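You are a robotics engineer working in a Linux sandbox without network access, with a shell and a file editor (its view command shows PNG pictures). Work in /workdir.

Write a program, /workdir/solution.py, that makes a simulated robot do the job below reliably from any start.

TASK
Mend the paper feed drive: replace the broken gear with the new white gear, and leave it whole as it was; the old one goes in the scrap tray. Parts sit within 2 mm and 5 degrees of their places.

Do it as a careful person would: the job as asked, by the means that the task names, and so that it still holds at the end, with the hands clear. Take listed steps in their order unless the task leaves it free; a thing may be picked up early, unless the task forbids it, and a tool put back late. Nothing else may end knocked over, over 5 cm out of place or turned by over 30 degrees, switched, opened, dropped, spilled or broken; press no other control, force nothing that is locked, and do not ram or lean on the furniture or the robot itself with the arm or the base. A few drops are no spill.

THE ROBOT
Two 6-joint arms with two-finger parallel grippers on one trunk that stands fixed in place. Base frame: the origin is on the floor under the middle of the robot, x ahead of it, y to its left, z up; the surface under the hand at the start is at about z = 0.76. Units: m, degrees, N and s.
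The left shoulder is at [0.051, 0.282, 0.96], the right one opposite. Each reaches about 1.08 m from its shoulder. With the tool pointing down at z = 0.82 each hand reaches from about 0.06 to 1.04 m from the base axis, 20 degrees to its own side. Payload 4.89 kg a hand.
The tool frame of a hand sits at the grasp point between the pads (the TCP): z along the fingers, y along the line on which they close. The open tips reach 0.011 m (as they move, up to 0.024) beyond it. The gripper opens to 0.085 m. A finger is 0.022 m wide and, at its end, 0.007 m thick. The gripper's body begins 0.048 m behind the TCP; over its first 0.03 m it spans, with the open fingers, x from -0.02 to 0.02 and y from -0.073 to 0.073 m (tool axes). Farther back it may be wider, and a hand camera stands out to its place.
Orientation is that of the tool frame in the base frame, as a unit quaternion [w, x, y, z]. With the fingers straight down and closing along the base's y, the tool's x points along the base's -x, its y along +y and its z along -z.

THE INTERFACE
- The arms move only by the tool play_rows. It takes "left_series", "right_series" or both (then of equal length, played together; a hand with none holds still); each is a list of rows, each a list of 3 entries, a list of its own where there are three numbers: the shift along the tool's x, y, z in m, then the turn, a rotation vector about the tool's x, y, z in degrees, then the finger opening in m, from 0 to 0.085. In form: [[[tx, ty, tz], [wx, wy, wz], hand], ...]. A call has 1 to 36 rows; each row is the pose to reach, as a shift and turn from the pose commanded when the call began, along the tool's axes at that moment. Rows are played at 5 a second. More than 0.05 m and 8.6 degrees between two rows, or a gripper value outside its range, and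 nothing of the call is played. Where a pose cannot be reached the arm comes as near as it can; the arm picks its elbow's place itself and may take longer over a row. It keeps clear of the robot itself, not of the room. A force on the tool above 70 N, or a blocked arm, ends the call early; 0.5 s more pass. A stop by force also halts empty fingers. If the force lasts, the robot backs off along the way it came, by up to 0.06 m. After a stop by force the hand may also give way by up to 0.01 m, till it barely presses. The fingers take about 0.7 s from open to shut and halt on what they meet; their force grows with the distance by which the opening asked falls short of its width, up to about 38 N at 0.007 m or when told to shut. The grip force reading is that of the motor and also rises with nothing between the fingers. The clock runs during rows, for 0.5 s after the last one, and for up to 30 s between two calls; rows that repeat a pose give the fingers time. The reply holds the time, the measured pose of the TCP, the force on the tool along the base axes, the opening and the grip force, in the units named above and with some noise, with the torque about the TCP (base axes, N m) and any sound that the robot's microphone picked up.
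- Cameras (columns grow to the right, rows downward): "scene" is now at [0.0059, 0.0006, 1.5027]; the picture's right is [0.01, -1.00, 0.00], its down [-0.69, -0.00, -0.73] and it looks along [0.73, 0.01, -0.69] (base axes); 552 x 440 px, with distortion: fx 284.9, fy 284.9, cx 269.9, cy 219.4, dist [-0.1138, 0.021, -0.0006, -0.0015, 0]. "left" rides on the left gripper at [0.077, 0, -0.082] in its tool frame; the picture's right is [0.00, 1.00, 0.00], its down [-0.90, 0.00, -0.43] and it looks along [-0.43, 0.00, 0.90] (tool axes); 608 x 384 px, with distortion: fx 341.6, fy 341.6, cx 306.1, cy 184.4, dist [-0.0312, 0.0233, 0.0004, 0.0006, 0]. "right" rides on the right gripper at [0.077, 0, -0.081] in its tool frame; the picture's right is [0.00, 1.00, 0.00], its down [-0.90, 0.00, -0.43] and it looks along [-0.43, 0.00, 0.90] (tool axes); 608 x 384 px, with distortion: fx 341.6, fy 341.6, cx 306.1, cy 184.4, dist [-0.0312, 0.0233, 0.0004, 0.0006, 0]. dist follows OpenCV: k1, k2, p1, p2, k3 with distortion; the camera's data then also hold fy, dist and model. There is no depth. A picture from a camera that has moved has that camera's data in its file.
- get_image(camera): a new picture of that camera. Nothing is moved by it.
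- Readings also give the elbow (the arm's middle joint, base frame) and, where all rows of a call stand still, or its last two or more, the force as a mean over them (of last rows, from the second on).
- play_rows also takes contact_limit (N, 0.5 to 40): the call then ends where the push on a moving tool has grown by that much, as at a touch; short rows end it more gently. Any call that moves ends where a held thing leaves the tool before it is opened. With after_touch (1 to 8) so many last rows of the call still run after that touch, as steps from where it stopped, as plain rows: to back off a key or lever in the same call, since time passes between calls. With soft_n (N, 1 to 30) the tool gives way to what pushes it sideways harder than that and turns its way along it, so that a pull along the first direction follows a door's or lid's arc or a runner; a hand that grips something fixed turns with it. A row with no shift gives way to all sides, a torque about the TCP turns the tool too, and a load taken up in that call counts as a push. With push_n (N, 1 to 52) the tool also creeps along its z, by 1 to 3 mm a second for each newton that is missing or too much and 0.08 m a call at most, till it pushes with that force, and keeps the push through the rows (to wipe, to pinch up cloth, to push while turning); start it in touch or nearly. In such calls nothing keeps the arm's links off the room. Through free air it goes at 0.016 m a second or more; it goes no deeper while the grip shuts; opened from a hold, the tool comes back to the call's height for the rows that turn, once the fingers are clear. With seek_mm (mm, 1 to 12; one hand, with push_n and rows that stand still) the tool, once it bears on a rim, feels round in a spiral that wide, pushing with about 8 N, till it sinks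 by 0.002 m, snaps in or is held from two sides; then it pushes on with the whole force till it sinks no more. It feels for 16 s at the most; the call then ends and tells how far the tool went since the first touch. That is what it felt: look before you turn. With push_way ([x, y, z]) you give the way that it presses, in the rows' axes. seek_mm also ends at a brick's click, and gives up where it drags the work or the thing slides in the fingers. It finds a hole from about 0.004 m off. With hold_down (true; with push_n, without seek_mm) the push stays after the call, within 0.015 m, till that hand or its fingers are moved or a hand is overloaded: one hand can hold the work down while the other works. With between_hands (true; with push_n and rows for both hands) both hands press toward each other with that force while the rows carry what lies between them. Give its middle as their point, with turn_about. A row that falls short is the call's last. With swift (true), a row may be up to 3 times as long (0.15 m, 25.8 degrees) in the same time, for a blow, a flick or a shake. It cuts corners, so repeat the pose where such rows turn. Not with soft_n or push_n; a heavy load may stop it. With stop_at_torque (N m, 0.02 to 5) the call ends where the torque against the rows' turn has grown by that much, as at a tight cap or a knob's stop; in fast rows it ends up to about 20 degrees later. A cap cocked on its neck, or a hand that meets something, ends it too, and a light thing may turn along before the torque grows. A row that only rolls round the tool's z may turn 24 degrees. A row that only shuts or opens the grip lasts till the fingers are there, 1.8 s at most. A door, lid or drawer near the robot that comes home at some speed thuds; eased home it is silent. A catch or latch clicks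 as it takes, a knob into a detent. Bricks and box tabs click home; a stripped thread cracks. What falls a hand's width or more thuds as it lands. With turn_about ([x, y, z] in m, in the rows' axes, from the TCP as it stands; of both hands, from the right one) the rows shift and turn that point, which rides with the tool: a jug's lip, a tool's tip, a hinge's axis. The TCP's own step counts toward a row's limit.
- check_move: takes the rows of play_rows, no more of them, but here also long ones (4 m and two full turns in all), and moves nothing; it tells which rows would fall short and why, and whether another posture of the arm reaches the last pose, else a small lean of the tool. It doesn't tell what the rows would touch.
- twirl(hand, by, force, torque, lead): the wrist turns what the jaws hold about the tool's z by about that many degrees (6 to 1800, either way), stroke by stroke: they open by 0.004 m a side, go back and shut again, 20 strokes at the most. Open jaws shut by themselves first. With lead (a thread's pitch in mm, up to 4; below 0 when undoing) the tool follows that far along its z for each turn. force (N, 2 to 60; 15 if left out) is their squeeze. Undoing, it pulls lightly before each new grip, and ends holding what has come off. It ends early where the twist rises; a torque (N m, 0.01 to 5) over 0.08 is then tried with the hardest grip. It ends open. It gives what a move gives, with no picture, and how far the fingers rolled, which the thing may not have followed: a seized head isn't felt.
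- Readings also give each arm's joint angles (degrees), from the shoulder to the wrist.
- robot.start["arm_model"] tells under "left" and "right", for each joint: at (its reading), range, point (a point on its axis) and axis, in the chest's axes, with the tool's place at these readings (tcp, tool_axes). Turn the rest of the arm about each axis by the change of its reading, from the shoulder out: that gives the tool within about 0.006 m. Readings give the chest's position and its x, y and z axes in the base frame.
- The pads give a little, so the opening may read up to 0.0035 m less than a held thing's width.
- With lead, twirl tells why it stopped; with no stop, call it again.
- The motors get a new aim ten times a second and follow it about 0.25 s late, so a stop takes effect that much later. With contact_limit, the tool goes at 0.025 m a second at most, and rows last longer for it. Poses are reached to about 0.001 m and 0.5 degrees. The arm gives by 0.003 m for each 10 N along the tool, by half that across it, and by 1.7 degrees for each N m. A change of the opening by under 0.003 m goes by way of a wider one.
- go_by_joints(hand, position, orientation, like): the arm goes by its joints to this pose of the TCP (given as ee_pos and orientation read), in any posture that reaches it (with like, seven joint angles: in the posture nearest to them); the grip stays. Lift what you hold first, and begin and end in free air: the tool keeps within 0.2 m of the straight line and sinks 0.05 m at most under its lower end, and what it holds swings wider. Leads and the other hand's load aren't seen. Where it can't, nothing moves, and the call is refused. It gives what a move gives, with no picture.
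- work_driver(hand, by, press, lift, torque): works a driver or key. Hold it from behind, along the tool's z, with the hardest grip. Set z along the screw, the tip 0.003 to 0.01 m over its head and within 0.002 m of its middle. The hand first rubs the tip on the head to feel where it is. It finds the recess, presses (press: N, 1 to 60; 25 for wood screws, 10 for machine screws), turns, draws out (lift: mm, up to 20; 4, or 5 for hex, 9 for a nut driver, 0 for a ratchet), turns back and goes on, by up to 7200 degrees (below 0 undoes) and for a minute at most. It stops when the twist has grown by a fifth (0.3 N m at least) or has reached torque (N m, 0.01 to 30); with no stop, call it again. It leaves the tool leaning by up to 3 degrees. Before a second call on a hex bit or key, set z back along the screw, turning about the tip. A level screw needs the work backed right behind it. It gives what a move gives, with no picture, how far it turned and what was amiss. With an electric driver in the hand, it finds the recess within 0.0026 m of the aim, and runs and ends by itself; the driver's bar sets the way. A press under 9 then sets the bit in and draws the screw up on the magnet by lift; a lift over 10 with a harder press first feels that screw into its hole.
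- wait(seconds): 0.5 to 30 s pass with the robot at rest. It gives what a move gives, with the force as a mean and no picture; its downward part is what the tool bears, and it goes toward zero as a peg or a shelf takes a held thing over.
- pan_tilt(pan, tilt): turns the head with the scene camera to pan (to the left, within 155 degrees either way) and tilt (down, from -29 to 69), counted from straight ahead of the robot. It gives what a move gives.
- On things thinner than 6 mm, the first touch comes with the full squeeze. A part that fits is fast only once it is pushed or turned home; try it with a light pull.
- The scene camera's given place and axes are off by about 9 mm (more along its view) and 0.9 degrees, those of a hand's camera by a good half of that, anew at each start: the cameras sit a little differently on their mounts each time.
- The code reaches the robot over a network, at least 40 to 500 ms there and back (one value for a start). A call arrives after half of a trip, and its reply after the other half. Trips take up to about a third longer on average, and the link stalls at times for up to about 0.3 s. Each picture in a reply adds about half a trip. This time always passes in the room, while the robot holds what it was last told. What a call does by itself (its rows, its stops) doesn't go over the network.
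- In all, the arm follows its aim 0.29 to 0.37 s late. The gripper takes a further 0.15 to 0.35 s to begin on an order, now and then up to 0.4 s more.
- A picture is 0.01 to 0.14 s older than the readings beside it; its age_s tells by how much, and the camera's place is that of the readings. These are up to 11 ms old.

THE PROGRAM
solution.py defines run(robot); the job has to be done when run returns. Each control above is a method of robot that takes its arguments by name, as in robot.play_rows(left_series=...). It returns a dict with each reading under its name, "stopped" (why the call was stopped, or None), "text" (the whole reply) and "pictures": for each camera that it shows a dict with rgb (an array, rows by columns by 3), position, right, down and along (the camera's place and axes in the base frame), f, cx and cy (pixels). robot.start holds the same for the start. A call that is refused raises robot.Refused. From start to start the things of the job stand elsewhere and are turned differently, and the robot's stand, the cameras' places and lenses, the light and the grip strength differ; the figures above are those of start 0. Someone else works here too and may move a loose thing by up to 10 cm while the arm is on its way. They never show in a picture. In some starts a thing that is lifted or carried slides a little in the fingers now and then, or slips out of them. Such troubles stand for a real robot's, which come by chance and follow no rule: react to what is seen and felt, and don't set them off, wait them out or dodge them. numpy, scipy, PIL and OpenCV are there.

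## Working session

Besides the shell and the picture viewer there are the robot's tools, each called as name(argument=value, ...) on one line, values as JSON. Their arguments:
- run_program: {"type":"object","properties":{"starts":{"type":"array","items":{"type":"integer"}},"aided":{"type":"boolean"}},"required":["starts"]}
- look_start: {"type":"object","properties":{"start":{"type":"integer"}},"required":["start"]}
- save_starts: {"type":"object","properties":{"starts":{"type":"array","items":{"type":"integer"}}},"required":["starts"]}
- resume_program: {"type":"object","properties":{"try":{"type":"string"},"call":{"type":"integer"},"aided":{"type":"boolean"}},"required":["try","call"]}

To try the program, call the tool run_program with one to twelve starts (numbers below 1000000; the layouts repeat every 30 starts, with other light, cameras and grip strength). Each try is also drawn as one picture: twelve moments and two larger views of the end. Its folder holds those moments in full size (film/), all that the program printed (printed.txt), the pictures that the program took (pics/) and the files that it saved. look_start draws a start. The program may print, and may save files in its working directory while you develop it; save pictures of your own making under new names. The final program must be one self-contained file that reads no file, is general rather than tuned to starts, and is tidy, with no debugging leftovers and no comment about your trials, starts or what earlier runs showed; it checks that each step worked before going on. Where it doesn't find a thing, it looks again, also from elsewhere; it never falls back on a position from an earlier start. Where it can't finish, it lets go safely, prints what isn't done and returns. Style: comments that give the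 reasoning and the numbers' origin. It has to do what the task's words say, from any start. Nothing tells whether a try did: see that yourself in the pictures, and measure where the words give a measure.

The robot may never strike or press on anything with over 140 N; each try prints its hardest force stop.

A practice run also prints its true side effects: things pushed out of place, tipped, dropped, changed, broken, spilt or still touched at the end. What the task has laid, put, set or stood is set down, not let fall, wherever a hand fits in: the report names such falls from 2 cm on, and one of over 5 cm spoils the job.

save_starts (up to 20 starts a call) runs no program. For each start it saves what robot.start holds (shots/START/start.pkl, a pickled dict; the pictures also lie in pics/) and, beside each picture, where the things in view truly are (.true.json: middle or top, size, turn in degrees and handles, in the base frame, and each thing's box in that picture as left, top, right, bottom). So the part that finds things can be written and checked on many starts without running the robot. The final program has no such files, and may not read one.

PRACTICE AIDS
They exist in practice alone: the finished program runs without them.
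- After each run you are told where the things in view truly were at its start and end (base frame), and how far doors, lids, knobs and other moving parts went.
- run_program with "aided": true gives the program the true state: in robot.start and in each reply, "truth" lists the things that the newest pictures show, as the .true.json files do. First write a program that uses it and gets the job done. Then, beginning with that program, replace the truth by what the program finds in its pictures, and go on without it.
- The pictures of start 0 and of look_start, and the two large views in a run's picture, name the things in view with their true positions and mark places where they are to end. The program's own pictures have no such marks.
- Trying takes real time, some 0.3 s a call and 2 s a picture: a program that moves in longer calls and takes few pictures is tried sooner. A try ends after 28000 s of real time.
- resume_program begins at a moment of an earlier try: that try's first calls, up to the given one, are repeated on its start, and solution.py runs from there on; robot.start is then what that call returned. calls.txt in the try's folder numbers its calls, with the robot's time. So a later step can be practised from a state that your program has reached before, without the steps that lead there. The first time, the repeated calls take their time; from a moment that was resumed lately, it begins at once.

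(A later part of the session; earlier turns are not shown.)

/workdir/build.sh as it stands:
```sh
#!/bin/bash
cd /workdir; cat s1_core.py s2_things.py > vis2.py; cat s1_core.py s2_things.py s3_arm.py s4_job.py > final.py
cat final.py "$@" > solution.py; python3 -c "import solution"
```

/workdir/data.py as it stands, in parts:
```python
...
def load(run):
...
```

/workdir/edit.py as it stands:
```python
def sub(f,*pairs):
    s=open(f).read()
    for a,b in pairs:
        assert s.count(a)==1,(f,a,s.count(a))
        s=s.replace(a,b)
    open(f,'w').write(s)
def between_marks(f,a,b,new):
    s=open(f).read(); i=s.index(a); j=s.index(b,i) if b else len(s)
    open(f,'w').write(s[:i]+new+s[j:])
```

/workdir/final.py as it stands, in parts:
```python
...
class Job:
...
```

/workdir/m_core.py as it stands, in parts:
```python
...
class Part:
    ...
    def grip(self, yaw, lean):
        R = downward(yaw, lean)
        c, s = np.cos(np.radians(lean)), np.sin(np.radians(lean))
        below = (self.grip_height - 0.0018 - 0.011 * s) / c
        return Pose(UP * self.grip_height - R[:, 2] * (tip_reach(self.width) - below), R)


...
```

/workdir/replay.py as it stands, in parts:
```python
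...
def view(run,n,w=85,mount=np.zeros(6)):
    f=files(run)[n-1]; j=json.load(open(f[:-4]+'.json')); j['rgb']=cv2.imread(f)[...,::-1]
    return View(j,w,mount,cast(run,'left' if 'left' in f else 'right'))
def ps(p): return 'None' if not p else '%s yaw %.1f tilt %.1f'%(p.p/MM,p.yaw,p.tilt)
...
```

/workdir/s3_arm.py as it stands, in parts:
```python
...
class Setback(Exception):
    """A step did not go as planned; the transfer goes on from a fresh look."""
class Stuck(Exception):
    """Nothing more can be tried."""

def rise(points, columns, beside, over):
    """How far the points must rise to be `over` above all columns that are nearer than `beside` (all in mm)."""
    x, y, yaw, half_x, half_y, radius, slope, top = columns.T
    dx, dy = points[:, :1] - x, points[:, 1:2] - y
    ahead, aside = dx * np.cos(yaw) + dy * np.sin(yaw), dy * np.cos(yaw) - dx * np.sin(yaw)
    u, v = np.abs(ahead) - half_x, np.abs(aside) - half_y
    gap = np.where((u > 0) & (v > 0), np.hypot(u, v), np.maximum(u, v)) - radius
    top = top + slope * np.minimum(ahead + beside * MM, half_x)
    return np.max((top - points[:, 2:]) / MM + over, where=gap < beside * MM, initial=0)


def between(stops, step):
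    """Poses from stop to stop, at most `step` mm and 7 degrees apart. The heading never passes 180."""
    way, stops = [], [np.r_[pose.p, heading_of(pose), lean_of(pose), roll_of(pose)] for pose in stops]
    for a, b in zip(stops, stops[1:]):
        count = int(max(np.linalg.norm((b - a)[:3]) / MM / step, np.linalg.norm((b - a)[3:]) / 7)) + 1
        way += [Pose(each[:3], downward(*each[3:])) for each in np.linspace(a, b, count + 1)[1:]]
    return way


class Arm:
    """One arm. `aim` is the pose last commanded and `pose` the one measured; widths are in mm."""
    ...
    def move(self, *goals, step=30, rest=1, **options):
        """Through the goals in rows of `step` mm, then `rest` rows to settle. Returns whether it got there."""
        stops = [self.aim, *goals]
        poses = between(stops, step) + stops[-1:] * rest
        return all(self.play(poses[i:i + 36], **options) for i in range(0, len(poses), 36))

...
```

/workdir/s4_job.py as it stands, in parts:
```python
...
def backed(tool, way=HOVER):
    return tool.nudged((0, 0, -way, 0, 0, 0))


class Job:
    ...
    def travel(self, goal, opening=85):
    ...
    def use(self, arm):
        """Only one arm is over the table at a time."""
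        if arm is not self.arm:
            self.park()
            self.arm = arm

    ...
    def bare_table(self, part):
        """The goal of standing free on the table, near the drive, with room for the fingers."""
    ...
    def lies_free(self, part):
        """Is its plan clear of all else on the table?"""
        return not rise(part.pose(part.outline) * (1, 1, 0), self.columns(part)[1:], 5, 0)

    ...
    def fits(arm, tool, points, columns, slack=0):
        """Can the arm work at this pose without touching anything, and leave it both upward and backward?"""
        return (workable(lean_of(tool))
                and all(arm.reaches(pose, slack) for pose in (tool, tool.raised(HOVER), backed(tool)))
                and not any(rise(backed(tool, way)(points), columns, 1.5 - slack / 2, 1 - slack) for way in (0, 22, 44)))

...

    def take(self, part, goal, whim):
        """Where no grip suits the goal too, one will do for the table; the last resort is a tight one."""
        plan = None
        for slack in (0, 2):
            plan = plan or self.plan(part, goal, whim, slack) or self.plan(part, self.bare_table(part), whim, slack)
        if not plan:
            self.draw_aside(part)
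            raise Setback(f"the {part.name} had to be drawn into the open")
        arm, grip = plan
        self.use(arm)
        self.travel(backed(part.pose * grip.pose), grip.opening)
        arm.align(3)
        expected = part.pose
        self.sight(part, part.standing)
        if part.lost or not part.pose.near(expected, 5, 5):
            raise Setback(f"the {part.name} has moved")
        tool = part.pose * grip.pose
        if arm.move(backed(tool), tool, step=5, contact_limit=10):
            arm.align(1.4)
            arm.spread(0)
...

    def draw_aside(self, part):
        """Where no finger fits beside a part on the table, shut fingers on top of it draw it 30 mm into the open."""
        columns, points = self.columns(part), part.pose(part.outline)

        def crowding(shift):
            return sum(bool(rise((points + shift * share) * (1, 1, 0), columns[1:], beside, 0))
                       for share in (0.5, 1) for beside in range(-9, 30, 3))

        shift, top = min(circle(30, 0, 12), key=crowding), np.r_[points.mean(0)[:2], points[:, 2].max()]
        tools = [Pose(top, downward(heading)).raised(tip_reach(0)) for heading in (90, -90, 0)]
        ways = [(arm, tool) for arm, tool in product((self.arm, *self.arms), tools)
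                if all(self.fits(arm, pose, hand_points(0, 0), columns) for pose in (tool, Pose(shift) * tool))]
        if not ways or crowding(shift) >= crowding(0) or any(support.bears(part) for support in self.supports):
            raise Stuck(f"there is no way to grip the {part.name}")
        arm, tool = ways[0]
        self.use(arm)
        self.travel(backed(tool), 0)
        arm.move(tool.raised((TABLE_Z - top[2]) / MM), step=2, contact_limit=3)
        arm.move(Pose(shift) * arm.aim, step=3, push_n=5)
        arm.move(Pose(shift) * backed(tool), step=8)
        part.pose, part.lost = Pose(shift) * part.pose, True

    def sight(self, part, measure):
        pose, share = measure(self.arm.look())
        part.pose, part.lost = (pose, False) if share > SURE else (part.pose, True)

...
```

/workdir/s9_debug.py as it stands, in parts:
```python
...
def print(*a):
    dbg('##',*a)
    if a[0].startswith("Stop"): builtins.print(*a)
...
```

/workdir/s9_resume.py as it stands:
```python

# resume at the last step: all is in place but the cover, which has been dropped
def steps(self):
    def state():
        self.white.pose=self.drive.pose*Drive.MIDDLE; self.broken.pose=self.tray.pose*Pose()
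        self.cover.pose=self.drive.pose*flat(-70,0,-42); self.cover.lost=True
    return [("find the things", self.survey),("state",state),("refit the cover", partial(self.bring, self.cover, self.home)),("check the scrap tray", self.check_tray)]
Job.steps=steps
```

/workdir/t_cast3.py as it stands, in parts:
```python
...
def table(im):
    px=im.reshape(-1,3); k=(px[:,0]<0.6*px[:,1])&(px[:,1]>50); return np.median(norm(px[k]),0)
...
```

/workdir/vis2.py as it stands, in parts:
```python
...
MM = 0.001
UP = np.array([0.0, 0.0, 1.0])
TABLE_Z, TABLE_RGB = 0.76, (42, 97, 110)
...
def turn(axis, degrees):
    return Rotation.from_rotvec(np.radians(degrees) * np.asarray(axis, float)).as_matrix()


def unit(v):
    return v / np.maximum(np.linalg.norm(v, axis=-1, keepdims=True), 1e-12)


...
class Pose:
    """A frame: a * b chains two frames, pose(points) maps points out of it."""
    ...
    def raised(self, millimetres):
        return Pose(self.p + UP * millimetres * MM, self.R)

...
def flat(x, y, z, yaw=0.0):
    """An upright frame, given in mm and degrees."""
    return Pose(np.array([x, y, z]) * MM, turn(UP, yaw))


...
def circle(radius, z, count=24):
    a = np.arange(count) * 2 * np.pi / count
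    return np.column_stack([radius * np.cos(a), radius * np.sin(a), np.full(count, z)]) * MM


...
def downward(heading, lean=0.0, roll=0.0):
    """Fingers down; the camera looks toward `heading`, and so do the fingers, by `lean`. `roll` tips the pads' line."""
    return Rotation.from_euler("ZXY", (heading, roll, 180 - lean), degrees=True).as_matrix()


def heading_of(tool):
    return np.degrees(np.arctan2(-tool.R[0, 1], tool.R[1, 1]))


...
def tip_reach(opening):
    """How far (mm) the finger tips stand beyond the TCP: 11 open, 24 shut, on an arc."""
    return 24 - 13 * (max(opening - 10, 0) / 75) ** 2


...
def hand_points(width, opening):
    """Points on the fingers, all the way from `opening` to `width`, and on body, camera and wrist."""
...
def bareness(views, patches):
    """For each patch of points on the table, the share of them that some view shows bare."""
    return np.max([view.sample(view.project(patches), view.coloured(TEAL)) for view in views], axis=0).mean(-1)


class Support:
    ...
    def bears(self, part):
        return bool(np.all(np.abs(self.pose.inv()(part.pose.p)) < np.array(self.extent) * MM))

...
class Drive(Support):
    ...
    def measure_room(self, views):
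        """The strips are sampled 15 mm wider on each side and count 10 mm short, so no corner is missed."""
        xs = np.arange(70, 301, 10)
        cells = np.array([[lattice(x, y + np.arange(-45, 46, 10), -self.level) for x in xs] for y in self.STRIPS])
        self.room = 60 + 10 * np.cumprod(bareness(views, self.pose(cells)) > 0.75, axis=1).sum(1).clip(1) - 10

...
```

resume_program(try="032_start137", call=199, aided=true)

```text
start 137: the program ran to its end; ended at 976 s after 124 calls; force stops 0; side effects: none; picture: runs/034_start137/film.png
truly, at the start (base frame, m): black gear middle [0.84, -0.007, 0.81], turned -90.0 degrees; white gear middle [0.759, 0.108, 0.777], turned -83.0 degrees; blue gear middle [0.84, -0.062, 0.816], turned -90.0 degrees; clear gear cover middle [0.84, -0.03, 0.82], turned -90.0 degrees; broken gear middle [0.84, -0.034, 0.814], turned -90.0 degrees; scrap tray top [0.785, -0.301, 0.764], turned -119.0 degrees; scrap tray middle [0.785, -0.301, 0.772], turned -119.0 degrees; gear peg board middle [0.792, 0.151, 0.768], turned -83.0 degrees
truly, at the end (base frame, m): black gear middle [0.84, -0.007, 0.81], turned -89.0 degrees; white gear middle [0.84, -0.034, 0.814], turned -109.0 degrees; blue gear middle [0.84, -0.062, 0.816], turned 145.0 degrees; clear gear cover middle [0.84, -0.03, 0.82], turned -90.0 degrees; broken gear middle [0.785, -0.301, 0.775], turned -89.0 degrees; scrap tray top [0.785, -0.301, 0.764], turned -119.0 degrees
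```

```bash
cd /workdir; sed -n '/Done: state/,$p' runs/034_start137/debug.txt | grep -v 'spot\|travel travel' | cut -c1-215
```

```text
## Done: state.
    23 r travel views t580 22 [ 692.7  -28.6 1003.5] h0 e [ 1.2 -0.1  0.6] F [0.0 0.6 0.0] w85.0
  pic 11 glimpses cover [[764.0, -28.0, 760.0], [769.0, -29.0, 760.0]] [0.766, -0.029, 0.778] 1.1s
    25 r travel views t586 12 [758.4 -21.4 884.9] h-50 e [ 0.0 -0.3 -0.1] F [ 0.1  0.1 -0.6] w85.0
    27 r travel views t590 12 [755.1 -27.0 872.5] h0 e [-0.0  1.1  0.5] F [-0.1 -0.2 -0.1] w85.0
    29 r travel views t595 15 [761.4 -35.6 905.8] h70 e [ 0.3  1.0 -0.2] F [-0.1 -0.6  0.7] w85.0
  pic 14 identify cover [764.4 -27.6 759.4] yaw -1.4 tilt 1.3 share 0.74 step [-5.1  0.9 -0.6  0.3  1.3 -1.0] err [-1.2  1.3 -0.6] true tilt 0 yaw -1.0 19.2s
    31 r travel feels_roof t617 6 [765.1 -27.4 854.1] h70 e [0.1 0.3 0.7] F [ 0.0 -0.4 -0.4] w0.3
    32 r feels_roof find t622 24 [764.8 -27.8 819.5] h70 e [-0.2 -0.1 10.1] F [-0.1  0.5  0.7] w0.3 stopped in row 20 (right hand): the force on the tool changed by as mu
    33 r feels_roof find t625 6 [764.5 -27.8 854.1] h70 e [-0.5 -0.1  0.7] F [ 0.7  0.5 -0.8] w0.3
PLAN cover none 1.3s
PLAN cover none 2.3s
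PLAN cover none 1.3s
PLAN cover none 2.4s
    34 r travel draw_aside t635 7 [764.4 -28.0 865.4] h90 e [-0.4 -0.3  1.1] F [ 0.3 -0.1 -1.5] w0.3
    35 r draw_aside take t641 36 [764.7 -27.3 819.3] h90 e [-0.1  0.4 25.5] F [-0.4  0.7  1.4] w0.3 stopped in row 25 (right hand): the force on the tool changed by as mu
    36 r draw_aside take t644 12 [734.7 -26.9 824.8] h90 e [0.0 0.4 5.5] F [0.0 0.4 5.3] w0.3
    37 r draw_aside take t647 6 [735.2 -27.6 860.4] h90 e [ 0.4  0.1 -3.9] F [ 0.2  0.2 -1.0] w0.3
## Going on from a fresh look: the cover had to be drawn into the open.
    38 r travel views t651 17 [ 658.2  -26.5 1000.5] h0 e [ 1.8  1.1 -2.4] F [-0.2  0.4  0.0] w85.2
  pic 15 glimpses cover [[764.0, -28.0, 760.0], [735.0, -28.0, 760.0]] [0.766, -0.029, 0.778] 1.2s
    40 r travel views t657 12 [758.0 -20.2 880.9] h-50 e [-0.0  1.1 -4.1] F [-0.5  0.2 -0.7] w85.2
    42 r travel views t662 12 [754.8 -28.0 869.0] h0 e [ 0.0  0.3 -3.3] F [ 0.1 -0.4  0.5] w85.2
    44 r travel views t667 15 [761.0 -37.0 898.1] h70 e [ 0.2 -0.2 -2.9] F [-0.1 -0.2 -0.5] w85.2
  pic 18 identify cover [764.5 -27.6 760.0] yaw -1.5 tilt 0.0 share 0.73 step [30.1  0.8  1.3 -0.3 -1.3 -0.1] err [-1.5  1.4  0.0] true tilt 0 yaw -1.0 17.8s
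    46 r travel feels_roof t687 6 [764.7 -28.4 850.8] h70 e [ 0.2 -0.8 -3.2] F [-0.3  0.4 -0.1] w0.0
    47 r feels_roof find t692 24 [763.9 -27.9 819.6] h70 e [-0.6 -0.3  9.6] F [-0.3  0.3  0.0] w0.0 stopped in row 19 (right hand): the force on the tool changed by as mu
    48 r feels_roof find t694 6 [763.7 -27.9 853.9] h70 e [-0.8 -0.3 -0.1] F [ 0.9 -0.1  0.2] w0.0
PLAN cover none 1.2s
PLAN cover none 2.2s
PLAN cover none 1.2s
PLAN cover right h88 Stand lean0 roll0 rho0 [ -0.0 -45.0  37.5] w54/61 1.0s
    49 r travel take t703 7 [762.5 -72.9 840.7] h89 e [-0.8 -0.3 -0.8] F [ 1.3  0.5 -0.2] w61.7
  pic 19 standing cover [765.4 -27.3 760.0] yaw -1.6 tilt 0.0 share 0.77 step [ 0.9  0.3  0.0  0.0  0.0 -0.1] err [-0.6  1.7  0.0] true tilt 0 yaw -1.0 0.4s
    51 r take bring t707 11 [764.6 -72.8 814.0] h89 e [ 0.5 -0.5 16.5] F [-1.5  0.5  1.8] w61.7 stopped in row 10 (right hand): the force on the tool changed by as mu
    52 r spread take t709 3 [764.0 -72.6 814.3] h88 e [-0.6  0.2  0.3] F [0.6 0.0 3.1] w62.2
    53 r take bring t711 7 [764.1 -71.6 857.2] h89 e [ 0.1  1.4 -0.8] F [0.0 0.5 0.0] w61.7
## Going on from a fresh look: the fingers did not get round the cover.
    54 r travel views t716 17 [ 690.1  -25.6 1003.2] h-0 e [2.7 1.7 0.3] F [ 0.4  0.3 -0.4] w85.1
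  pic 20 glimpses cover [[764.0, -28.0, 760.0], [765.0, -27.0, 760.0]] [0.766, -0.029, 0.778] 1.3s
    56 r travel views t722 12 [759.2 -20.5 884.5] h-50 e [ 0.8  0.6 -0.5] F [ 0.4 -0.8 -0.5] w85.1
    58 r travel views t726 12 [755.8 -27.5 870.8] h-0 e [ 0.6  0.6 -1.2] F [-0.7  1.0  0.4] w85.1
    60 r travel views t732 15 [762.0 -35.2 904.7] h70 e [ 0.8  1.4 -1.3] F [-0.5  0.0 -0.8] w85.1
  pic 23 identify cover [764.2 -27.5 759.5] yaw -1.7 tilt 1.5 share 0.73 step [-1.2 -0.2 -0.5  0.3  1.5 -0.1] err [-1.3  1.4 -0.5] true tilt 0 yaw -1.0 19.2s
    62 r travel feels_roof t754 6 [764.4 -27.7 853.8] h70 e [-0.5 -0.0  0.3] F [ 1.3 -0.4  1.3] w0.2
    63 r feels_roof find t759 24 [765.1 -27.2 819.4] h70 e [0.2 0.5 9.9] F [ 0.4 -0.8  1.4] w0.2 stopped in row 20 (right hand): the force on the tool changed by as mu
    64 r feels_roof find t761 6 [764.9 -27.2 854.0] h70 e [0.0 0.5 0.5] F [ 0.5 -0.3  0.0] w0.2
PLAN cover none 1.2s
PLAN cover none 2.3s
PLAN cover none 1.3s
PLAN cover none 2.3s
    65 r travel draw_aside t771 7 [764.7 -26.3 863.7] h90 e [ 0.0  1.3 -0.8] F [-0.8 -0.4 -0.5] w0.2
    66 r draw_aside take t777 36 [764.7 -27.2 819.4] h90 e [ 0.0  0.4 25.6] F [-0.2 -0.1 -1.0] w0.2 stopped in row 25 (right hand): the force on the tool changed by as mu
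    67 r draw_aside take t781 12 [735.2 -26.9 824.5] h90 e [0.5 0.3 5.1] F [0.9 0.7 6.9] w0.2
    68 r draw_aside take t783 6 [733.9 -27.5 860.8] h90 e [-0.8  0.1 -3.7] F [0.2 0.4 0.2] w0.2
## Going on from a fresh look: the cover had to be drawn into the open.
    69 r travel views t788 17 [656.1 -27.5 998.7] h0 e [-0.1  0.0 -4.2] F [-0.2  0.1 -0.6] w85.2
  pic 24 glimpses cover [[764.0, -28.0, 760.0], [735.0, -28.0, 760.0]] [0.765, -0.029, 0.778] 1.1s
    71 r travel views t794 12 [757.0 -21.2 881.1] h-50 e [-0.8  0.1 -3.9] F [ 0.6  0.2 -0.4] w85.2
    73 r travel views t798 12 [754.0 -27.7 868.5] h0 e [-0.6  0.5 -4.0] F [ 0.6 -0.5 -0.1] w85.2
    75 r travel views t803 15 [760.0 -36.4 897.5] h70 e [-0.6  0.4 -3.5] F [1.3 0.1 0.9] w85.2
  pic 27 identify cover [764.5 -27.5 760.0] yaw -1.6 tilt 0.0 share 0.70 step [30.3  0.9  1.3 -0.3 -1.5  0.1] err [-0.5  1.5  0.0] true tilt 0 yaw -1.0 17.9s
    77 r travel feels_roof t824 6 [763.4 -27.5 849.3] h70 e [-1.1 -0.0 -4.7] F [ 0.3 -0.8 -1.6] w0.0
    78 r feels_roof find t828 24 [764.5 -27.0 819.3] h70 e [-0.0  0.5  9.3] F [-0.2 -0.3  1.5] w0.0 stopped in row 18 (right hand): the force on the tool changed by as mu
    79 r feels_roof find t831 6 [764.4 -28.0 854.1] h70 e [-0.1 -0.5  0.1] F [-0.8 -0.1  0.2] w0.0
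PLAN cover none 1.3s
PLAN cover none 2.3s
PLAN cover none 1.3s
PLAN cover right h88 Stand lean0 roll0 rho0 [ -0.0 -45.0  37.5] w54/61 0.9s
    80 r travel take t839 7 [763.1 -73.8 840.8] h89 e [-0.2 -1.3 -0.7] F [ 0.3 -1.1 -0.1] w61.0
  pic 28 standing cover [765.1 -27.4 760.0] yaw -1.6 tilt 0.0 share 0.83 step [0.6 0.1 0.0 0.0 0.0 0.0] err [0.1 1.6 0.0] true tilt 0 yaw -1.0 0.4s
    82 r take bring t844 11 [762.5 -73.1 810.2] h89 e [-1.4 -0.7 12.7] F [-1.9 -0.1 -1.6] w60.2 stopped in row 10 (right hand): the force on the tool changed by as mu
    83 r spread take t845 3 [762.8 -73.2 810.8] h89 e [ 0.3 -0.1  0.6] F [-3.0 -0.8  0.6] w60.2
    84 r take bring t848 7 [764.1 -72.4 855.0] h89 e [1.4 0.6 0.8] F [-0.2  0.2 -0.6] w60.8
## Going on from a fresh look: the fingers did not get round the cover.
    85 r travel views t852 17 [ 688.5  -27.5 1004.0] h-0 e [ 1.4 -0.1  1.1] F [ 0.3 -0.4  0.1] w85.5
  pic 29 glimpses cover [[764.0, -28.0, 760.0], [765.0, -27.0, 760.0]] [0.765, -0.028, 0.778] 1.0s
    87 r travel views t858 12 [759.5 -22.2 886.4] h-50 e [ 1.7 -1.2  1.4] F [1.2 0.4 1.1] w85.5
    89 r travel views t863 12 [755.7 -28.3 873.8] h0 e [ 1.1 -0.3  1.8] F [-0.5  1.1 -0.2] w85.5
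    91 r travel views t868 15 [761.3 -37.0 901.9] h70 e [ 0.7 -0.5  0.9] F [ 0.3 -0.4 -0.8] w85.5
  pic 32 identify cover [763.6 -27.6 759.8] yaw -1.9 tilt 1.1 share 0.73 step [-1.5 -0.2 -0.2  0.2  1.1 -0.4] err [-1.0  0.3 -0.2] true tilt 0 yaw -1.0 18.5s
    93 r travel feels_roof t889 6 [765.9 -27.4 854.9] h70 e [1.8 0.3 1.1] F [0.3 0.7 0.5] w0.2
    94 r feels_roof find t894 24 [765.9 -27.6 819.5] h70 e [1.8 0.1 9.7] F [-0.2 -0.6  0.7] w0.2 stopped in row 21 (right hand): the force on the tool changed by as mu
    95 r feels_roof find t897 6 [763.3 -27.3 853.9] h70 e [-0.8  0.4  0.1] F [ 0.5  0.0 -0.7] w0.2
PLAN cover none 1.4s
PLAN cover none 2.5s
PLAN cover none 1.3s
PLAN cover right h88 Stand lean0 roll1 rho0 [ -0.0 -45.0  45.5] w54/61 1.2s
    96 r travel take t906 7 [763.3 -73.7 849.9] h88 e [-0.5 -0.7  0.8] F [-0.5 -0.7  0.0] w61.5
  pic 33 standing cover [764.8 -27.7 760.4] yaw -1.8 tilt 0.5 share 0.81 step [ 1.1 -0.1  0.6 -0.5 -1.5  0.1] err [-0.3  0.4  0.4] true tilt 0 yaw -1.0 0.4s
    98 r take bring t910 11 [761.7 -72.2 806.4] h88 e [-1.4  0.3  0.3] F [-2.1 -0.4 -0.5] w61.5
    99 r align take t912 2 [762.0 -72.2 806.4] h88 e [-1.1  0.3  0.3] F [-2.5 -0.2  0.4] w60.8
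    100 r spread take t914 3 [762.9 -72.7 807.1] h88 e [-0.2 -0.2  1.0] F [ 0.0 -0.3  0.0] w54.6
    101 r take bring t916 5 [763.0 -72.8 819.0] h88 e [-0.1 -0.3  0.9] F [ 0.4  0.7 -1.0] w54.6
    102 r take bring t919 6 [763.3 -72.6 850.4] h88 e [ 0.2 -0.1  0.3] F [ 0.5  0.1 -0.8] w54.6
    103 r travel put t922 7 [719.0 -74.3 851.7] h90 e [-0.1 -1.0  1.1] F [ 0.2 -0.7  0.5] w54.6
  pic 34 held cover [718.7 -28.9 805.2] yaw -0.9 tilt 0.7 share 0.90 step [-0.4  0.2  0.1  0.1  0.4 -0.4] err [-0.1  1.1  1.2] true tilt 1 yaw 0.0 0.4s
    105 r lower put t926 13 [719.8 -74.6 811.5] h90 e [ 0.5 -1.3 -0.1] F [-0.3  0.5 -1.0] w54.6
    106 r lower put t929 14 [720.0 -73.9 807.2] h90 e [ 0.7 -0.6 14.6] F [-0.3 -0.1  0.5] w54.6 stopped in row 6 (right hand): the force on the tool changed by as muc
    107 r spread let_go t931 3 [719.9 -73.9 807.2] h90 e [-0.1  0.0  0.0] F [-0.5 -0.7 -0.7] w61.6
    108 r let_go put t934 8 [718.8 -73.9 852.1] h90 e [-1.1 -0.1  0.9] F [0.1 0.0 0.6] w61.6
  pic 35 placed cover [719.7 -29.4 760.3] yaw -0.9 tilt 0.4 share 0.83 step [-0.6 -0.7 -0.2 -0.3 -0.0 -0.2] err [-0.3  0.7  0.3] true tilt 0 yaw 0.0 0.4s
PLAN cover right h89 Goal lean0 roll0 rho0 [-0.0 -0.0 25.5] w54/67 0.1s
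    110 r travel take t937 6 [720.1 -28.6 831.6] h90 e [0.4 0.8 2.1] F [-0.2 -0.3  0.7] w67.3
  pic 36 standing cover [719.7 -29.3 760.0] yaw -0.8 tilt 0.0 share 0.82 step [-0.0  0.1  0.0  0.0  0.0  0.1] err [-0.3  0.7  0.0] true tilt 0 yaw 0.0 0.4s
    112 r take bring t942 11 [718.9 -29.1 785.9] h90 e [-0.8  0.2  0.4] F [-0.4 -0.3  0.2] w67.3
    113 r spread take t944 3 [719.0 -29.0 786.4] h90 e [-0.7  0.3  0.9] F [ 0.5 -0.2 -0.7] w54.4
    114 r take bring t946 5 [718.7 -29.8 798.7] h90 e [-1.0 -0.5  1.2] F [ 0.3  0.6 -0.8] w54.4
    115 r take bring t949 6 [718.9 -28.9 830.0] h90 e [-0.8  0.4  0.5] F [ 0.6  0.3 -0.4] w54.4
    116 r travel put t952 11 [839.3 -28.2 873.5] h90 e [-0.2  0.4  1.1] F [-1.0  0.7  0.1] w54.4
  pic 37 held cover [838.7 -28.5 847.5] yaw -0.8 tilt 0.2 share 0.91 step [-0.5  0.0  0.4 -0.6 -0.1 -0.4] err [-0.3  0.6  0.5] true tilt 0 yaw 0.0 0.4s
    118 r lower put t957 12 [839.4 -28.7 841.0] h90 e [-0.4  0.1  0.8] F [-0.8 -0.1  1.1] w54.4
    119 r lower put t961 14 [840.0 -29.1 828.4] h90 e [ 0.2 -0.3  7.2] F [-0.6 -4.1 10.8] w54.4 heard: snap
    120 r spread let_go t964 3 [840.0 -29.1 828.4] h90 e [ 0.2 -0.3  7.2] F [-0.9 -0.1  0.3] w67.3
    121 r let_go put t967 8 [838.3 -28.5 866.1] h90 e [-1.5  0.5  0.9] F [-0.7  0.8 -0.6] w67.3
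## Done: refit the cover.
    122 r travel views t971 17 [ 704.3 -300.6 1002.8] h0 e [ 0.1 -0.7 -0.1] F [-1.0 -0.1 -0.3] w85.2
## Done: check the scrap tray.
    124 r travel park t976 12 [ 500.3 -500.7 1079.7] h0 e [ 0.3 -0.7 -0.3] F [-0.2  0.7  0.5] w85.2
```

```bash
cd /workdir; cat > p15.py <<'E'
from edit import *
between_marks('s3_arm.py','def rise(','def between(','''def beside(points, columns):
    """For each point and column: how far the point lies outside the column's plan, and the top's height there."""
    x, y, yaw, half_x, half_y, radius, slope, top = columns.T
    dx, dy = points[:, :1] - x, points[:, 1:2] - y
    ahead, aside = dx * np.cos(yaw) + dy * np.sin(yaw), dy * np.cos(yaw) - dx * np.sin(yaw)
    u, v = np.abs(ahead) - half_x, np.abs(aside) - half_y
    gap = np.where((u > 0) & (v > 0), np.hypot(u, v), np.maximum(u, v)) - radius
    return gap / MM, top + slope * np.minimum(ahead, half_x)


def rise(points, columns, near, over):
    """How far the points must rise to be `over` above all columns that are `near` them (all in mm)."""
    gap, top = beside(points, columns)
    return np.max((top - points[:, 2:]) / MM + over + near * columns[:, 6], where=gap < near, initial=0)


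''')
between_marks('s4_job.py','    def draw_aside(','    def sight(','''    def push_aside(self, part):
        """Shut fingers push a part that lies hemmed in 60 mm toward the open table. Returns whether they could."""
        columns, points, hand = self.columns(part), part.pose(part.outline), hand_points(0, 0)
        middle = np.r_[points.mean(0)[:2], TABLE_Z]

        def crowding(shift):
            return np.exp(-beside(points + shift, columns[1:])[0].min(1) / 8).sum()

        for shift in sorted(circle(60, 0, 12), key=crowding):
            if (crowding(shift) > crowding(0) - 1 or crowding(shift / 2) > crowding(0) + 1
                    or bareness(self.overviews, middle + 1.5 * shift + circle(30, 0)) < 0.5):
                continue
            # The tips start 18 mm behind it and pass 8 mm over the table, clear of the drive's base and the board.
            start = middle + unit(shift) * (np.min((points - middle) @ unit(shift)) - 18 * MM)
            for arm, heading in product((self.arm, *self.arms), (0, 90, -90)):
                tools = [Pose(start + share * shift, downward(heading)).raised(tip_reach(0) + 8)
                         for share in np.linspace(0, 1.15, 5)]
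                if all(self.fits(arm, tool, hand, columns) for tool in tools):
                    self.use(arm)
                    self.travel(backed(tools[0]), 0)
                    arm.move(tools[0], tools[-1], step=5, contact_limit=6)
                    arm.move(backed(Pose(-0.1 * shift) * arm.aim), step=8)
                    part.pose, part.lost = Pose(shift) * part.pose, True
                    return True
        return False

''')
between_marks('s4_job.py','    def take(','        arm, grip = plan\n','''    def take(self, part, goal, whim):
        """Where no grip suits the goal too, one will do for the table; the last resorts are a push and a tight grip."""
        def plan_with(slack):
            return self.plan(part, goal, whim, slack) or self.plan(part, self.bare_table(part), whim, slack)

        plan = plan_with(0)
        if not plan and not any(support.bears(part) for support in self.supports) and self.push_aside(part):
            raise Setback(f"the {part.name} had to be pushed into the open")
        plan = plan or plan_with(2)
        if not plan:
            raise Stuck(f"there is no way to grip the {part.name}")
''')
sub('s4_job.py',('''        return not rise(part.pose(part.outline) * (1, 1, 0), self.columns(part)[1:], 5, 0)''','''        return beside(part.pose(part.outline), self.columns(part)[1:])[0].min() > 5'''))
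E
python3 p15.py; ./build.sh s9_debug.py s9_resume.py; python3 -c "import solution"
```

```text
(no output)
```

resume_program(try="032_start137", call=199, aided=true)

```text
start 137: the program ran to its end; ended at 636 s after 34 calls; force stops 0; side effects: none; picture: runs/035_start137/film.png
truly, at the start (base frame, m): black gear middle [0.84, -0.007, 0.81], turned -90.0 degrees; white gear middle [0.759, 0.108, 0.777], turned -83.0 degrees; blue gear middle [0.84, -0.062, 0.816], turned -90.0 degrees; clear gear cover middle [0.84, -0.03, 0.82], turned -90.0 degrees; broken gear middle [0.84, -0.034, 0.814], turned -90.0 degrees; scrap tray top [0.785, -0.301, 0.764], turned -119.0 degrees; scrap tray middle [0.785, -0.301, 0.772], turned -119.0 degrees; gear peg board middle [0.792, 0.151, 0.768], turned -83.0 degrees
truly, at the end (base frame, m): black gear middle [0.84, -0.007, 0.81], turned -89.0 degrees; white gear middle [0.84, -0.034, 0.814], turned -109.0 degrees; blue gear middle [0.84, -0.062, 0.816], turned 145.0 degrees; clear gear cover middle [0.766, -0.029, 0.778], turned -91.0 degrees; broken gear middle [0.785, -0.301, 0.775], turned -89.0 degrees; scrap tray top [0.785, -0.301, 0.764], turned -119.0 degrees
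Stopping, because there is no way to grip the cover. Not done: refit the cover, check the scrap tray.
```

```bash
cd /workdir; grep -v '^    ' runs/035_start137/debug.txt | tail -8 | cut -c1-200; cat > state.py <<'E'
from replay import *
import pickle
def restore(run,n=-1):
    L=pickle.load(open(f'runs/{run}/log.pkl','rb'))
    class R:
        start={s+k:v for s,y in (('left',.5),('right',-.5)) for k,v in (('_orientation',[0,0,1,0]),('_ee_pos',[.5,y,1.08]),('_grip_width',.085),('_ft_force',[0,0,0]))}
    job=Job(R()); e=L[n]
    for t in job.parts+job.supports:
        if t.name in e['poses']: t.pose=Pose(*e['poses'][t.name])
        if t.name in e['after']: t.pose=Pose(*e['after'][t.name][:2])
    mounts={x['side']:x['mount'] for x in L}
    job.overviews=[view(run,x['n'],x['w'],mounts[x['side']]) for x in L if 'survey' in x['by'] and 'calibrate' not in x['by'] and 'locate' not in x['by']]
    job.drive.measure_room(job.overviews)
    return job
E
cat > t_push.py <<'E'
from state import *
job=restore('035_start137'); part=job.cover; print(ps(part.pose),len(job.overviews))
columns, points, hand = job.columns(part), part.pose(part.outline), hand_points(0, 0)
middle = np.r_[points.mean(0)[:2], TABLE_Z]
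def crowding(shift): return np.exp(-beside(points + shift, columns[1:])[0].min(1) / 8).sum()
print(crowding(0))
for shift in circle(60,0,12):
    start = middle + unit(shift) * (np.min((points - middle) @ unit(shift)) - 18 * MM)
    out=[]
    for heading in (0,90,-90):
        tools = [Pose(start + share * shift, downward(heading)).raised(tip_reach(0) + 8) for share in np.linspace(0, 1.15, 5)]
        out.append([round(float(rise(t(hand),columns,1.5,1))) for t in tools])
    print(shift/MM,'%.1f %.1f'%(crowding(shift/2),crowding(shift)),'%.2f'%bareness(job.overviews, middle + 1.5 * shift + circle(30, 0)),out)
E
python3 t_push.py
```

```text
  spot scrap tray 0.55 [ 791.8 -287.9  764.0] yaw -120.2 tilt 0.0 err [ 6.8 13.1] true tilt 0 yaw -29.0
  pic 11 glimpses cover [[765.0, -28.0, 760.0], [770.0, -28.0, 760.0]] [0.766, -0.029, 0.778] 1.2s
  pic 14 identify cover [764.2 -27.5 759.8] yaw -1.6 tilt 1.4 share 0.75 step [-5.3  0.8 -0.3  0.4  1.4 -1.0] err [-1.3  1.3 -0.2] true tilt 0 yaw -1.0 18.3s
PLAN cover none 1.2s
PLAN cover none 2.2s
PLAN cover none 1.3s
PLAN cover none 2.3s
## Stopping, because there is no way to grip the cover. Not done: refit the cover, check the scrap tray.
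[764.2 -27.5 759.8] yaw -1.6 tilt 1.4 3
13.012779783854281
[60.0  0.0  0.0] 553.1 1913.7 0.00 [[0, 0, 0, 0, 0], [0, 0, 0, 0, 2], [0, 0, 0, 0, 2]]
[52.0 30.0  0.0] 314.2 2640.4 0.15 [[0, 0, 0, 0, 0], [0, 0, 0, 0, 0], [0, 0, 0, 0, 0]]
[30.0 52.0  0.0] 78.8 348.3 0.71 [[0, 0, 0, 0, 0], [0, 0, 0, 0, 0], [0, 0, 0, 0, 0]]
[ 0.0 60.0  0.0] 12.9 26.8 0.75 [[0, 0, 0, 0, 0], [0, 0, 0, 0, 0], [0, 0, 0, 0, 0]]
[-30.0  52.0   0.0] 2.2 6.3 1.00 [[35, 35, 0, 0, 0], [42, 35, 8, 0, 0], [42, 35, 8, 0, 0]]
[-52.0  30.0   0.0] 0.6 0.3 1.00 [[66, 54, 35, 0, 0], [63, 54, 35, 0, 0], [63, 54, 35, 0, 0]]
[-60.0   0.0   0.0] 0.3 0.0 1.00 [[48, 35, 0, 0, 0], [48, 23, 0, 0, 0], [48, 23, 0, 0, 0]]
[-52.0 -30.0   0.0] 0.5 0.0 1.00 [[53, 42, 35, 0, 0], [53, 42, 35, 0, 0], [53, 42, 35, 0, 0]]
[-30.0 -52.0   0.0] 2.1 0.3 1.00 [[35, 35, 0, 0, 0], [35, 35, 0, 0, 0], [35, 35, 0, 0, 0]]
[ -0.0 -60.0   0.0] 13.5 12.1 1.00 [[0, 0, 0, 0, 0], [0, 0, 0, 0, 0], [0, 0, 0, 0, 0]]
[ 30.0 -52.0   0.0] 86.8 432.7 0.72 [[0, 0, 0, 0, 0], [0, 0, 0, 0, 0], [0, 0, 0, 0, 0]]
[ 52.0 -30.0   0.0] 338.6 2356.1 0.20 [[0, 0, 0, 0, 0], [0, 0, 0, 0, 0], [0, 0, 0, 0, 0]]
```

```bash
cd /workdir; cat > p16.py <<'E'
from edit import *
between_marks('s4_job.py','    def push_aside(','    def sight(','''    def push_aside(self, part):
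        """Shut fingers push a hemmed-in part 70 mm over the table, to where a grip is free. Returns whether they could."""
        here, columns, points, hand = part.pose, self.columns(part), part.pose(part.outline), hand_points(0, 0)
        middle = np.r_[points.mean(0)[:2], TABLE_Z]

        def room(shift):
            return min(beside(points + share * shift, columns[1:])[0].min() for share in (0.5, 1))

        shifts = sorted(flat(0, 0, 0, here.yaw)(circle(70, 0, 12)), key=room, reverse=True)
        for shift, arm, heading in product(shifts, (self.arm, *self.arms), (0, 90, -90)):
            # The tips start 18 mm behind it and pass 8 mm over the table, clear of the drive's base and the board.
            start = middle + unit(shift) * (np.min((points - middle) @ unit(shift)) - 18 * MM)
            tools = [Pose(start + share * shift, downward(heading)).raised(tip_reach(0) + 8)
                     for share in np.linspace(0, 1.15, 5)]
            part.pose = Pose(shift) * here
            if (room(shift) > min(room(0), 0) - 4 and bareness(self.overviews, points + shift) > 0.5
                    and all(self.fits(arm, tool, hand, columns) for tool in tools)
                    and self.plan(part, self.bare_table(part), 0, 0)):
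                part.lost = True
                self.use(arm)
                self.travel(backed(tools[0]), 0)
                arm.move(tools[0], tools[-1], step=5, contact_limit=6)
                arm.move(backed(Pose(-0.1 * shift) * arm.aim), step=8)
                return True
        part.pose = here
        return False

''')
E
python3 p16.py; ./build.sh s9_debug.py s9_resume.py; cat > t_push.py <<'E'
from state import *
import time
job=restore('035_start137'); part=job.part=job.cover
Job.use=lambda s,a:print('use',a.side); Job.travel=lambda s,g,o:print('travel',ps(g),heading_of(g)); Arm.move=lambda s,*g,**k:print('move',[ps(x) for x in g])
P=part.pose
for dx,dy,dyaw in ((0,0,0),(0,30,0),(-2,-20,3),(0,10,1.5),(0,60,0)):
    part.pose=Pose(P.p+np.array([dx,dy,0])*MM,P.R@turn(UP,dyaw)); part.lost=False; t=time.time()
    print(dx,dy,dyaw,bool(job.plan(part,job.bare_table(part),0,0)),job.push_aside(part),ps(part.pose),'%.1f s'%(time.time()-t))
E
python3 t_push.py
```

```text
use right
travel [766.9  50.4 836.0] yaw 180.0 tilt 180.0 -0.0
move ['[766.9  50.4 792.0] yaw 180.0 tilt 180.0', '[764.6 -30.0 792.0] yaw 180.0 tilt 180.0']
move ['[ 500.2 -493.0 1124.0] yaw 180.0 tilt 180.0']
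0 0 0 False True [762.2 -97.5 759.8] yaw -1.6 tilt 1.4 3.6 s
use right
travel [766.9  80.4 836.0] yaw 180.0 tilt 180.0 -0.0
move ['[766.9  80.4 792.0] yaw 180.0 tilt 180.0', '[764.6  -0.0 792.0] yaw 180.0 tilt 180.0']
move ['[ 500.2 -493.0 1124.0] yaw 180.0 tilt 180.0']
0 30 0 True True [762.2 -67.5 759.8] yaw -1.6 tilt 1.4 4.5 s
use right
travel [760.8  30.5 836.0] yaw 180.0 tilt 180.0 -0.0
move ['[760.8  30.5 792.0] yaw 180.0 tilt 180.0', '[762.7 -50.0 792.0] yaw 180.0 tilt 180.0']
move ['[ 499.8 -493.0 1124.0] yaw 180.0 tilt 180.0']
-2 -20 3 True True [ 763.9 -117.5  759.8] yaw 1.4 tilt 1.4 1.8 s
use right
travel [764.8  60.5 836.0] yaw 180.0 tilt 180.0 -0.0
move ['[764.8  60.5 792.0] yaw 180.0 tilt 180.0', '[764.7 -20.0 792.0] yaw 180.0 tilt 180.0']
move ['[ 500.0 -493.0 1124.0] yaw 180.0 tilt 180.0']
0 10 1.5 False True [764.1 -87.5 759.8] yaw -0.1 tilt 1.4 3.6 s
use left
travel [808.5 103.5 836.0] yaw 180.0 tilt 180.0 -0.0
move ['[808.5 103.5 792.0] yaw 180.0 tilt 180.0', '[766.3  35.0 792.0] yaw 180.0 tilt 180.0']
move ['[ 503.7  506.0 1124.0] yaw 180.0 tilt 180.0']
0 60 0 True True [727.5 -27.1 759.8] yaw -1.6 tilt 1.4 0.9 s
```

resume_program(try="032_start137", call=199, aided=true)

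```text
start 137: the program ran to its end; ended at 725 s after 62 calls; force stops 0; side effects: none; picture: runs/036_start137/film.png
truly, at the start (base frame, m): black gear middle [0.84, -0.007, 0.81], turned -90.0 degrees; white gear middle [0.759, 0.108, 0.777], turned -83.0 degrees; blue gear middle [0.84, -0.062, 0.816], turned -90.0 degrees; clear gear cover middle [0.84, -0.03, 0.82], turned -90.0 degrees; broken gear middle [0.84, -0.034, 0.814], turned -90.0 degrees; scrap tray top [0.785, -0.301, 0.764], turned -119.0 degrees; scrap tray middle [0.785, -0.301, 0.772], turned -119.0 degrees; gear peg board middle [0.792, 0.151, 0.768], turned -83.0 degrees
truly, at the end (base frame, m): black gear middle [0.84, -0.007, 0.81], turned -89.0 degrees; white gear middle [0.84, -0.034, 0.814], turned -109.0 degrees; blue gear middle [0.84, -0.062, 0.816], turned 145.0 degrees; clear gear cover middle [0.84, -0.03, 0.82], turned -90.0 degrees; broken gear middle [0.785, -0.301, 0.775], turned -89.0 degrees; scrap tray top [0.785, -0.301, 0.764], turned -119.0 degrees
```

```bash
cd /workdir; sed -n '/Done: state/,$p' runs/036_start137/debug.txt | grep -v 'spot\|travel views\|feels_roof' | cut -c1-200
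```

```text
## Done: state.
  pic 11 glimpses cover [[764.0, -28.0, 760.0], [770.0, -29.0, 760.0]] [0.766, -0.029, 0.778] 1.2s
  pic 14 identify cover [764.3 -27.5 760.0] yaw -1.7 tilt 0.0 share 0.68 step [-5.3  1.1 -0.0 -0.0  0.0 -1.2] err [-1.7  1.5  0.0] true tilt 0 yaw -1.0 16.7s
PLAN cover none 1.3s
PLAN cover none 2.3s
PLAN cover right h88 Stand lean0 roll0 rho0 [-0.0 -0.0 45.5] w54/61 0.2s
    34 r travel push_aside t631 15 [767.7  50.8 837.5] h-0 e [1.0 0.3 1.5] F [ 0.1 -0.3  0.9] w0.0
    35 r push_aside take t637 27 [763.9 -29.9 791.8] h-0 e [-0.4  0.1 -0.2] F [-0.2  0.3 -0.5] w0.0
    36 r push_aside take t640 7 [764.8 -22.3 835.8] h-0 e [ 0.3  0.7 -0.2] F [-0.9 -0.4 -0.4] w0.0
## Going on from a fresh look: the cover had to be pushed into the open.
  pic 15 glimpses cover [[763.0, -103.0, 760.0], [762.0, -97.0, 760.0]] [0.765, -0.103, 0.778] 1.1s
  pic 18 identify cover [ 763.7 -101.6  759.2] yaw -0.9 tilt 1.1 share 0.72 step [ 1.6 -4.1 -0.8  0.3  1.1  0.9] err [-1.0  1.3 -0.8] true tilt 0 yaw 0.0 14.7s
PLAN cover right h89 Goal lean10 roll1 rho10 [ -0.0 -17.7  37.3] w54/61 0.4s
    48 r travel take t686 8 [ 764.1 -126.7  839.3] h89 e [-0.7  0.7 -0.3] F [ 0.5 -0.5 -0.5] w61.9
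  pic 19 standing cover [ 764.5 -102.2  759.9] yaw -0.8 tilt 0.3 share 0.81 step [ 0.9 -0.6  0.7 -0.6 -1.1  0.0] err [-0.5  0.9 -0.1] true tilt 0 yaw 0.0 0.3s
    50 r take bring t690 11 [ 763.5 -120.4  798.1] h89 e [-0.8 -0.7  0.8] F [ 0.1 -0.1  1.3] w61.9
    51 r spread take t692 3 [ 763.8 -120.4  798.5] h89 e [-0.5 -0.7  1.2] F [ 0.1 -0.1  2.9] w54.5
    52 r take bring t695 5 [ 764.0 -119.6  809.7] h89 e [-0.3  0.1  0.4] F [-0.3  0.1 -0.7] w54.5
    53 r take bring t697 6 [ 764.6 -119.0  841.5] h89 e [0.3 0.7 0.2] F [-0.2  0.3 -0.2] w54.5
    54 r travel put t700 11 [839.2 -47.3 885.3] h89 e [-0.2  0.3  0.7] F [-0.7  0.0  0.1] w54.5
  pic 20 held cover [838.8 -28.5 847.3] yaw -1.0 tilt 0.3 share 0.85 step [-0.6  0.3  0.5  0.1  0.1 -0.1] err [-0.1  0.4  0.3] true tilt 0 yaw 0.0 0.3s
    56 r lower put t705 12 [839.1 -47.9 852.3] h89 e [-0.6 -0.1 -0.1] F [-0.6  0.7 -0.3] w54.5
    57 r lower put t709 14 [839.8 -48.0 840.6] h89 e [ 0.1 -0.2  7.2] F [-3.7 -3.7 13.3] w54.5 heard: snap
    58 r spread let_go t712 3 [839.8 -48.1 840.6] h89 e [ 0.1 -0.3  7.2] F [-0.3  0.0 -0.4] w61.5
    59 r let_go put t715 8 [840.3 -55.8 876.8] h89 e [ 0.7 -0.4  0.1] F [ 0.0 -0.9  0.4] w61.5
## Done: refit the cover.
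## Done: check the scrap tray.
    62 r travel park t724 12 [ 497.5 -499.5 1078.0] h-0 e [-2.5  0.5 -2.0] F [-0.4  1.3 -0.1] w85.1
```

resume_program(try="032_start141", call=162, aided=true)

```text
start 141: the program ran to its end; ended at 493 s after 65 calls; force stops 0; side effects: none; picture: runs/037_start141/film.png
truly, at the start (base frame, m): black gear middle [0.74, -0.007, 0.81], turned -90.0 degrees; white gear middle [0.649, 0.192, 0.777], turned -79.0 degrees; blue gear middle [0.74, -0.062, 0.816], turned -90.0 degrees; clear gear cover middle [0.74, -0.03, 0.82], turned -90.0 degrees; broken gear middle [0.74, -0.034, 0.814], turned -90.0 degrees; scrap tray top [0.665, -0.252, 0.764], turned -61.0 degrees; scrap tray middle [0.665, -0.252, 0.772], turned -61.0 degrees; gear peg board middle [0.679, 0.236, 0.768], turned -79.0 degrees; printer module middle [0.858, -0.369, 0.779], turned 88.0 degrees; small module board middle [0.877, -0.369, 0.786], turned 88.0 degrees; printer module middle [0.859, -0.449, 0.779], turned 88.0 degrees; small module board middle [0.878, -0.45, 0.786], turned 88.0 degrees; printer module middle [0.926, -0.37, 0.779], turned 89.0 degrees; small module board middle [0.945, -0.371, 0.786], turned 89.0 degrees; printer module middle [0.925, -0.45, 0.779], turned 90.0 degrees
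truly, at the end (base frame, m): black gear middle [0.74, -0.007, 0.81], turned -90.0 degrees; white gear middle [0.74, -0.033, 0.814], turned -78.0 degrees; blue gear middle [0.74, -0.063, 0.816], turned -33.0 degrees; clear gear cover middle [0.74, -0.03, 0.82], turned -90.0 degrees; broken gear middle [0.661, -0.24, 0.775], turned -87.0 degrees; scrap tray top [0.661, -0.241, 0.764], turned -57.0 degrees; scrap tray middle [0.661, -0.241, 0.772], turned -57.0 degrees; gear peg board middle [0.679, 0.236, 0.768], turned -79.0 degrees
```

```bash
cd /workdir; ./build.sh; awk 'length>120{print FILENAME":"FNR": "length": "$0}' s1_core.py s2_things.py s3_arm.py s4_job.py; python3 -m pyflakes final.py 2>&1 | head; python3 - <<'E'
import ast,re
src=open('final.py').read(); t=ast.parse(src)
names=[n.name for n in ast.walk(t) if isinstance(n,(ast.FunctionDef,ast.ClassDef))]+[x.id for n in t.body if isinstance(n,ast.Assign) for tt in n.targets for x in ast.walk(tt) if isinstance(x,ast.Name)]
print([n for n in set(names) if len(re.findall(r'\b'+n+r'\b',src))<2], len(src.splitlines()))
E
grep -n 'rise(' final.py
```

```text
s1_core.py:166: 124:     front, wrist = lattice(-50, range(5, 46, 10), range(-80, -130, -8)), lattice((-50, 50), (15, 45), range(-80, -301, -20))
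s4_job.py:266: 121:         """The goal of a part's seat in the drive. Blue gear and cover fit other ways round, but go best as they were."""
s4_job.py:293: 121:                 and not any(rise(backed(tool, way)(points), columns, 1.5 - slack / 2, 1 - slack) for way in (0, 22, 44)))
s4_job.py:371: 123:         """Shut fingers push a hemmed-in part 70 mm over the table, to where a grip is free. Returns whether they could."""
python3.13: No module named pyflakes
['__mul__', '__call__'] 1468
841:def rise(points, columns, near, over):
1019:        needs = np.array([rise(pose(points), columns, 15, 14) for pose in way])
1051:            tool = tool.raised(rise(tool(arm.points(85)), columns, 25, 20))
1176:            if bare > 0.92 and not rise(points, columns, 4, 0):
1177:                cost = np.hypot(*spot.p[:2]) / 0.05 + 2 * bool(rise(points, columns, 18, 0))
1227:                and not any(rise(backed(tool, way)(points), columns, 1.5 - slack / 2, 1 - slack) for way in (0, 22, 44)))
```

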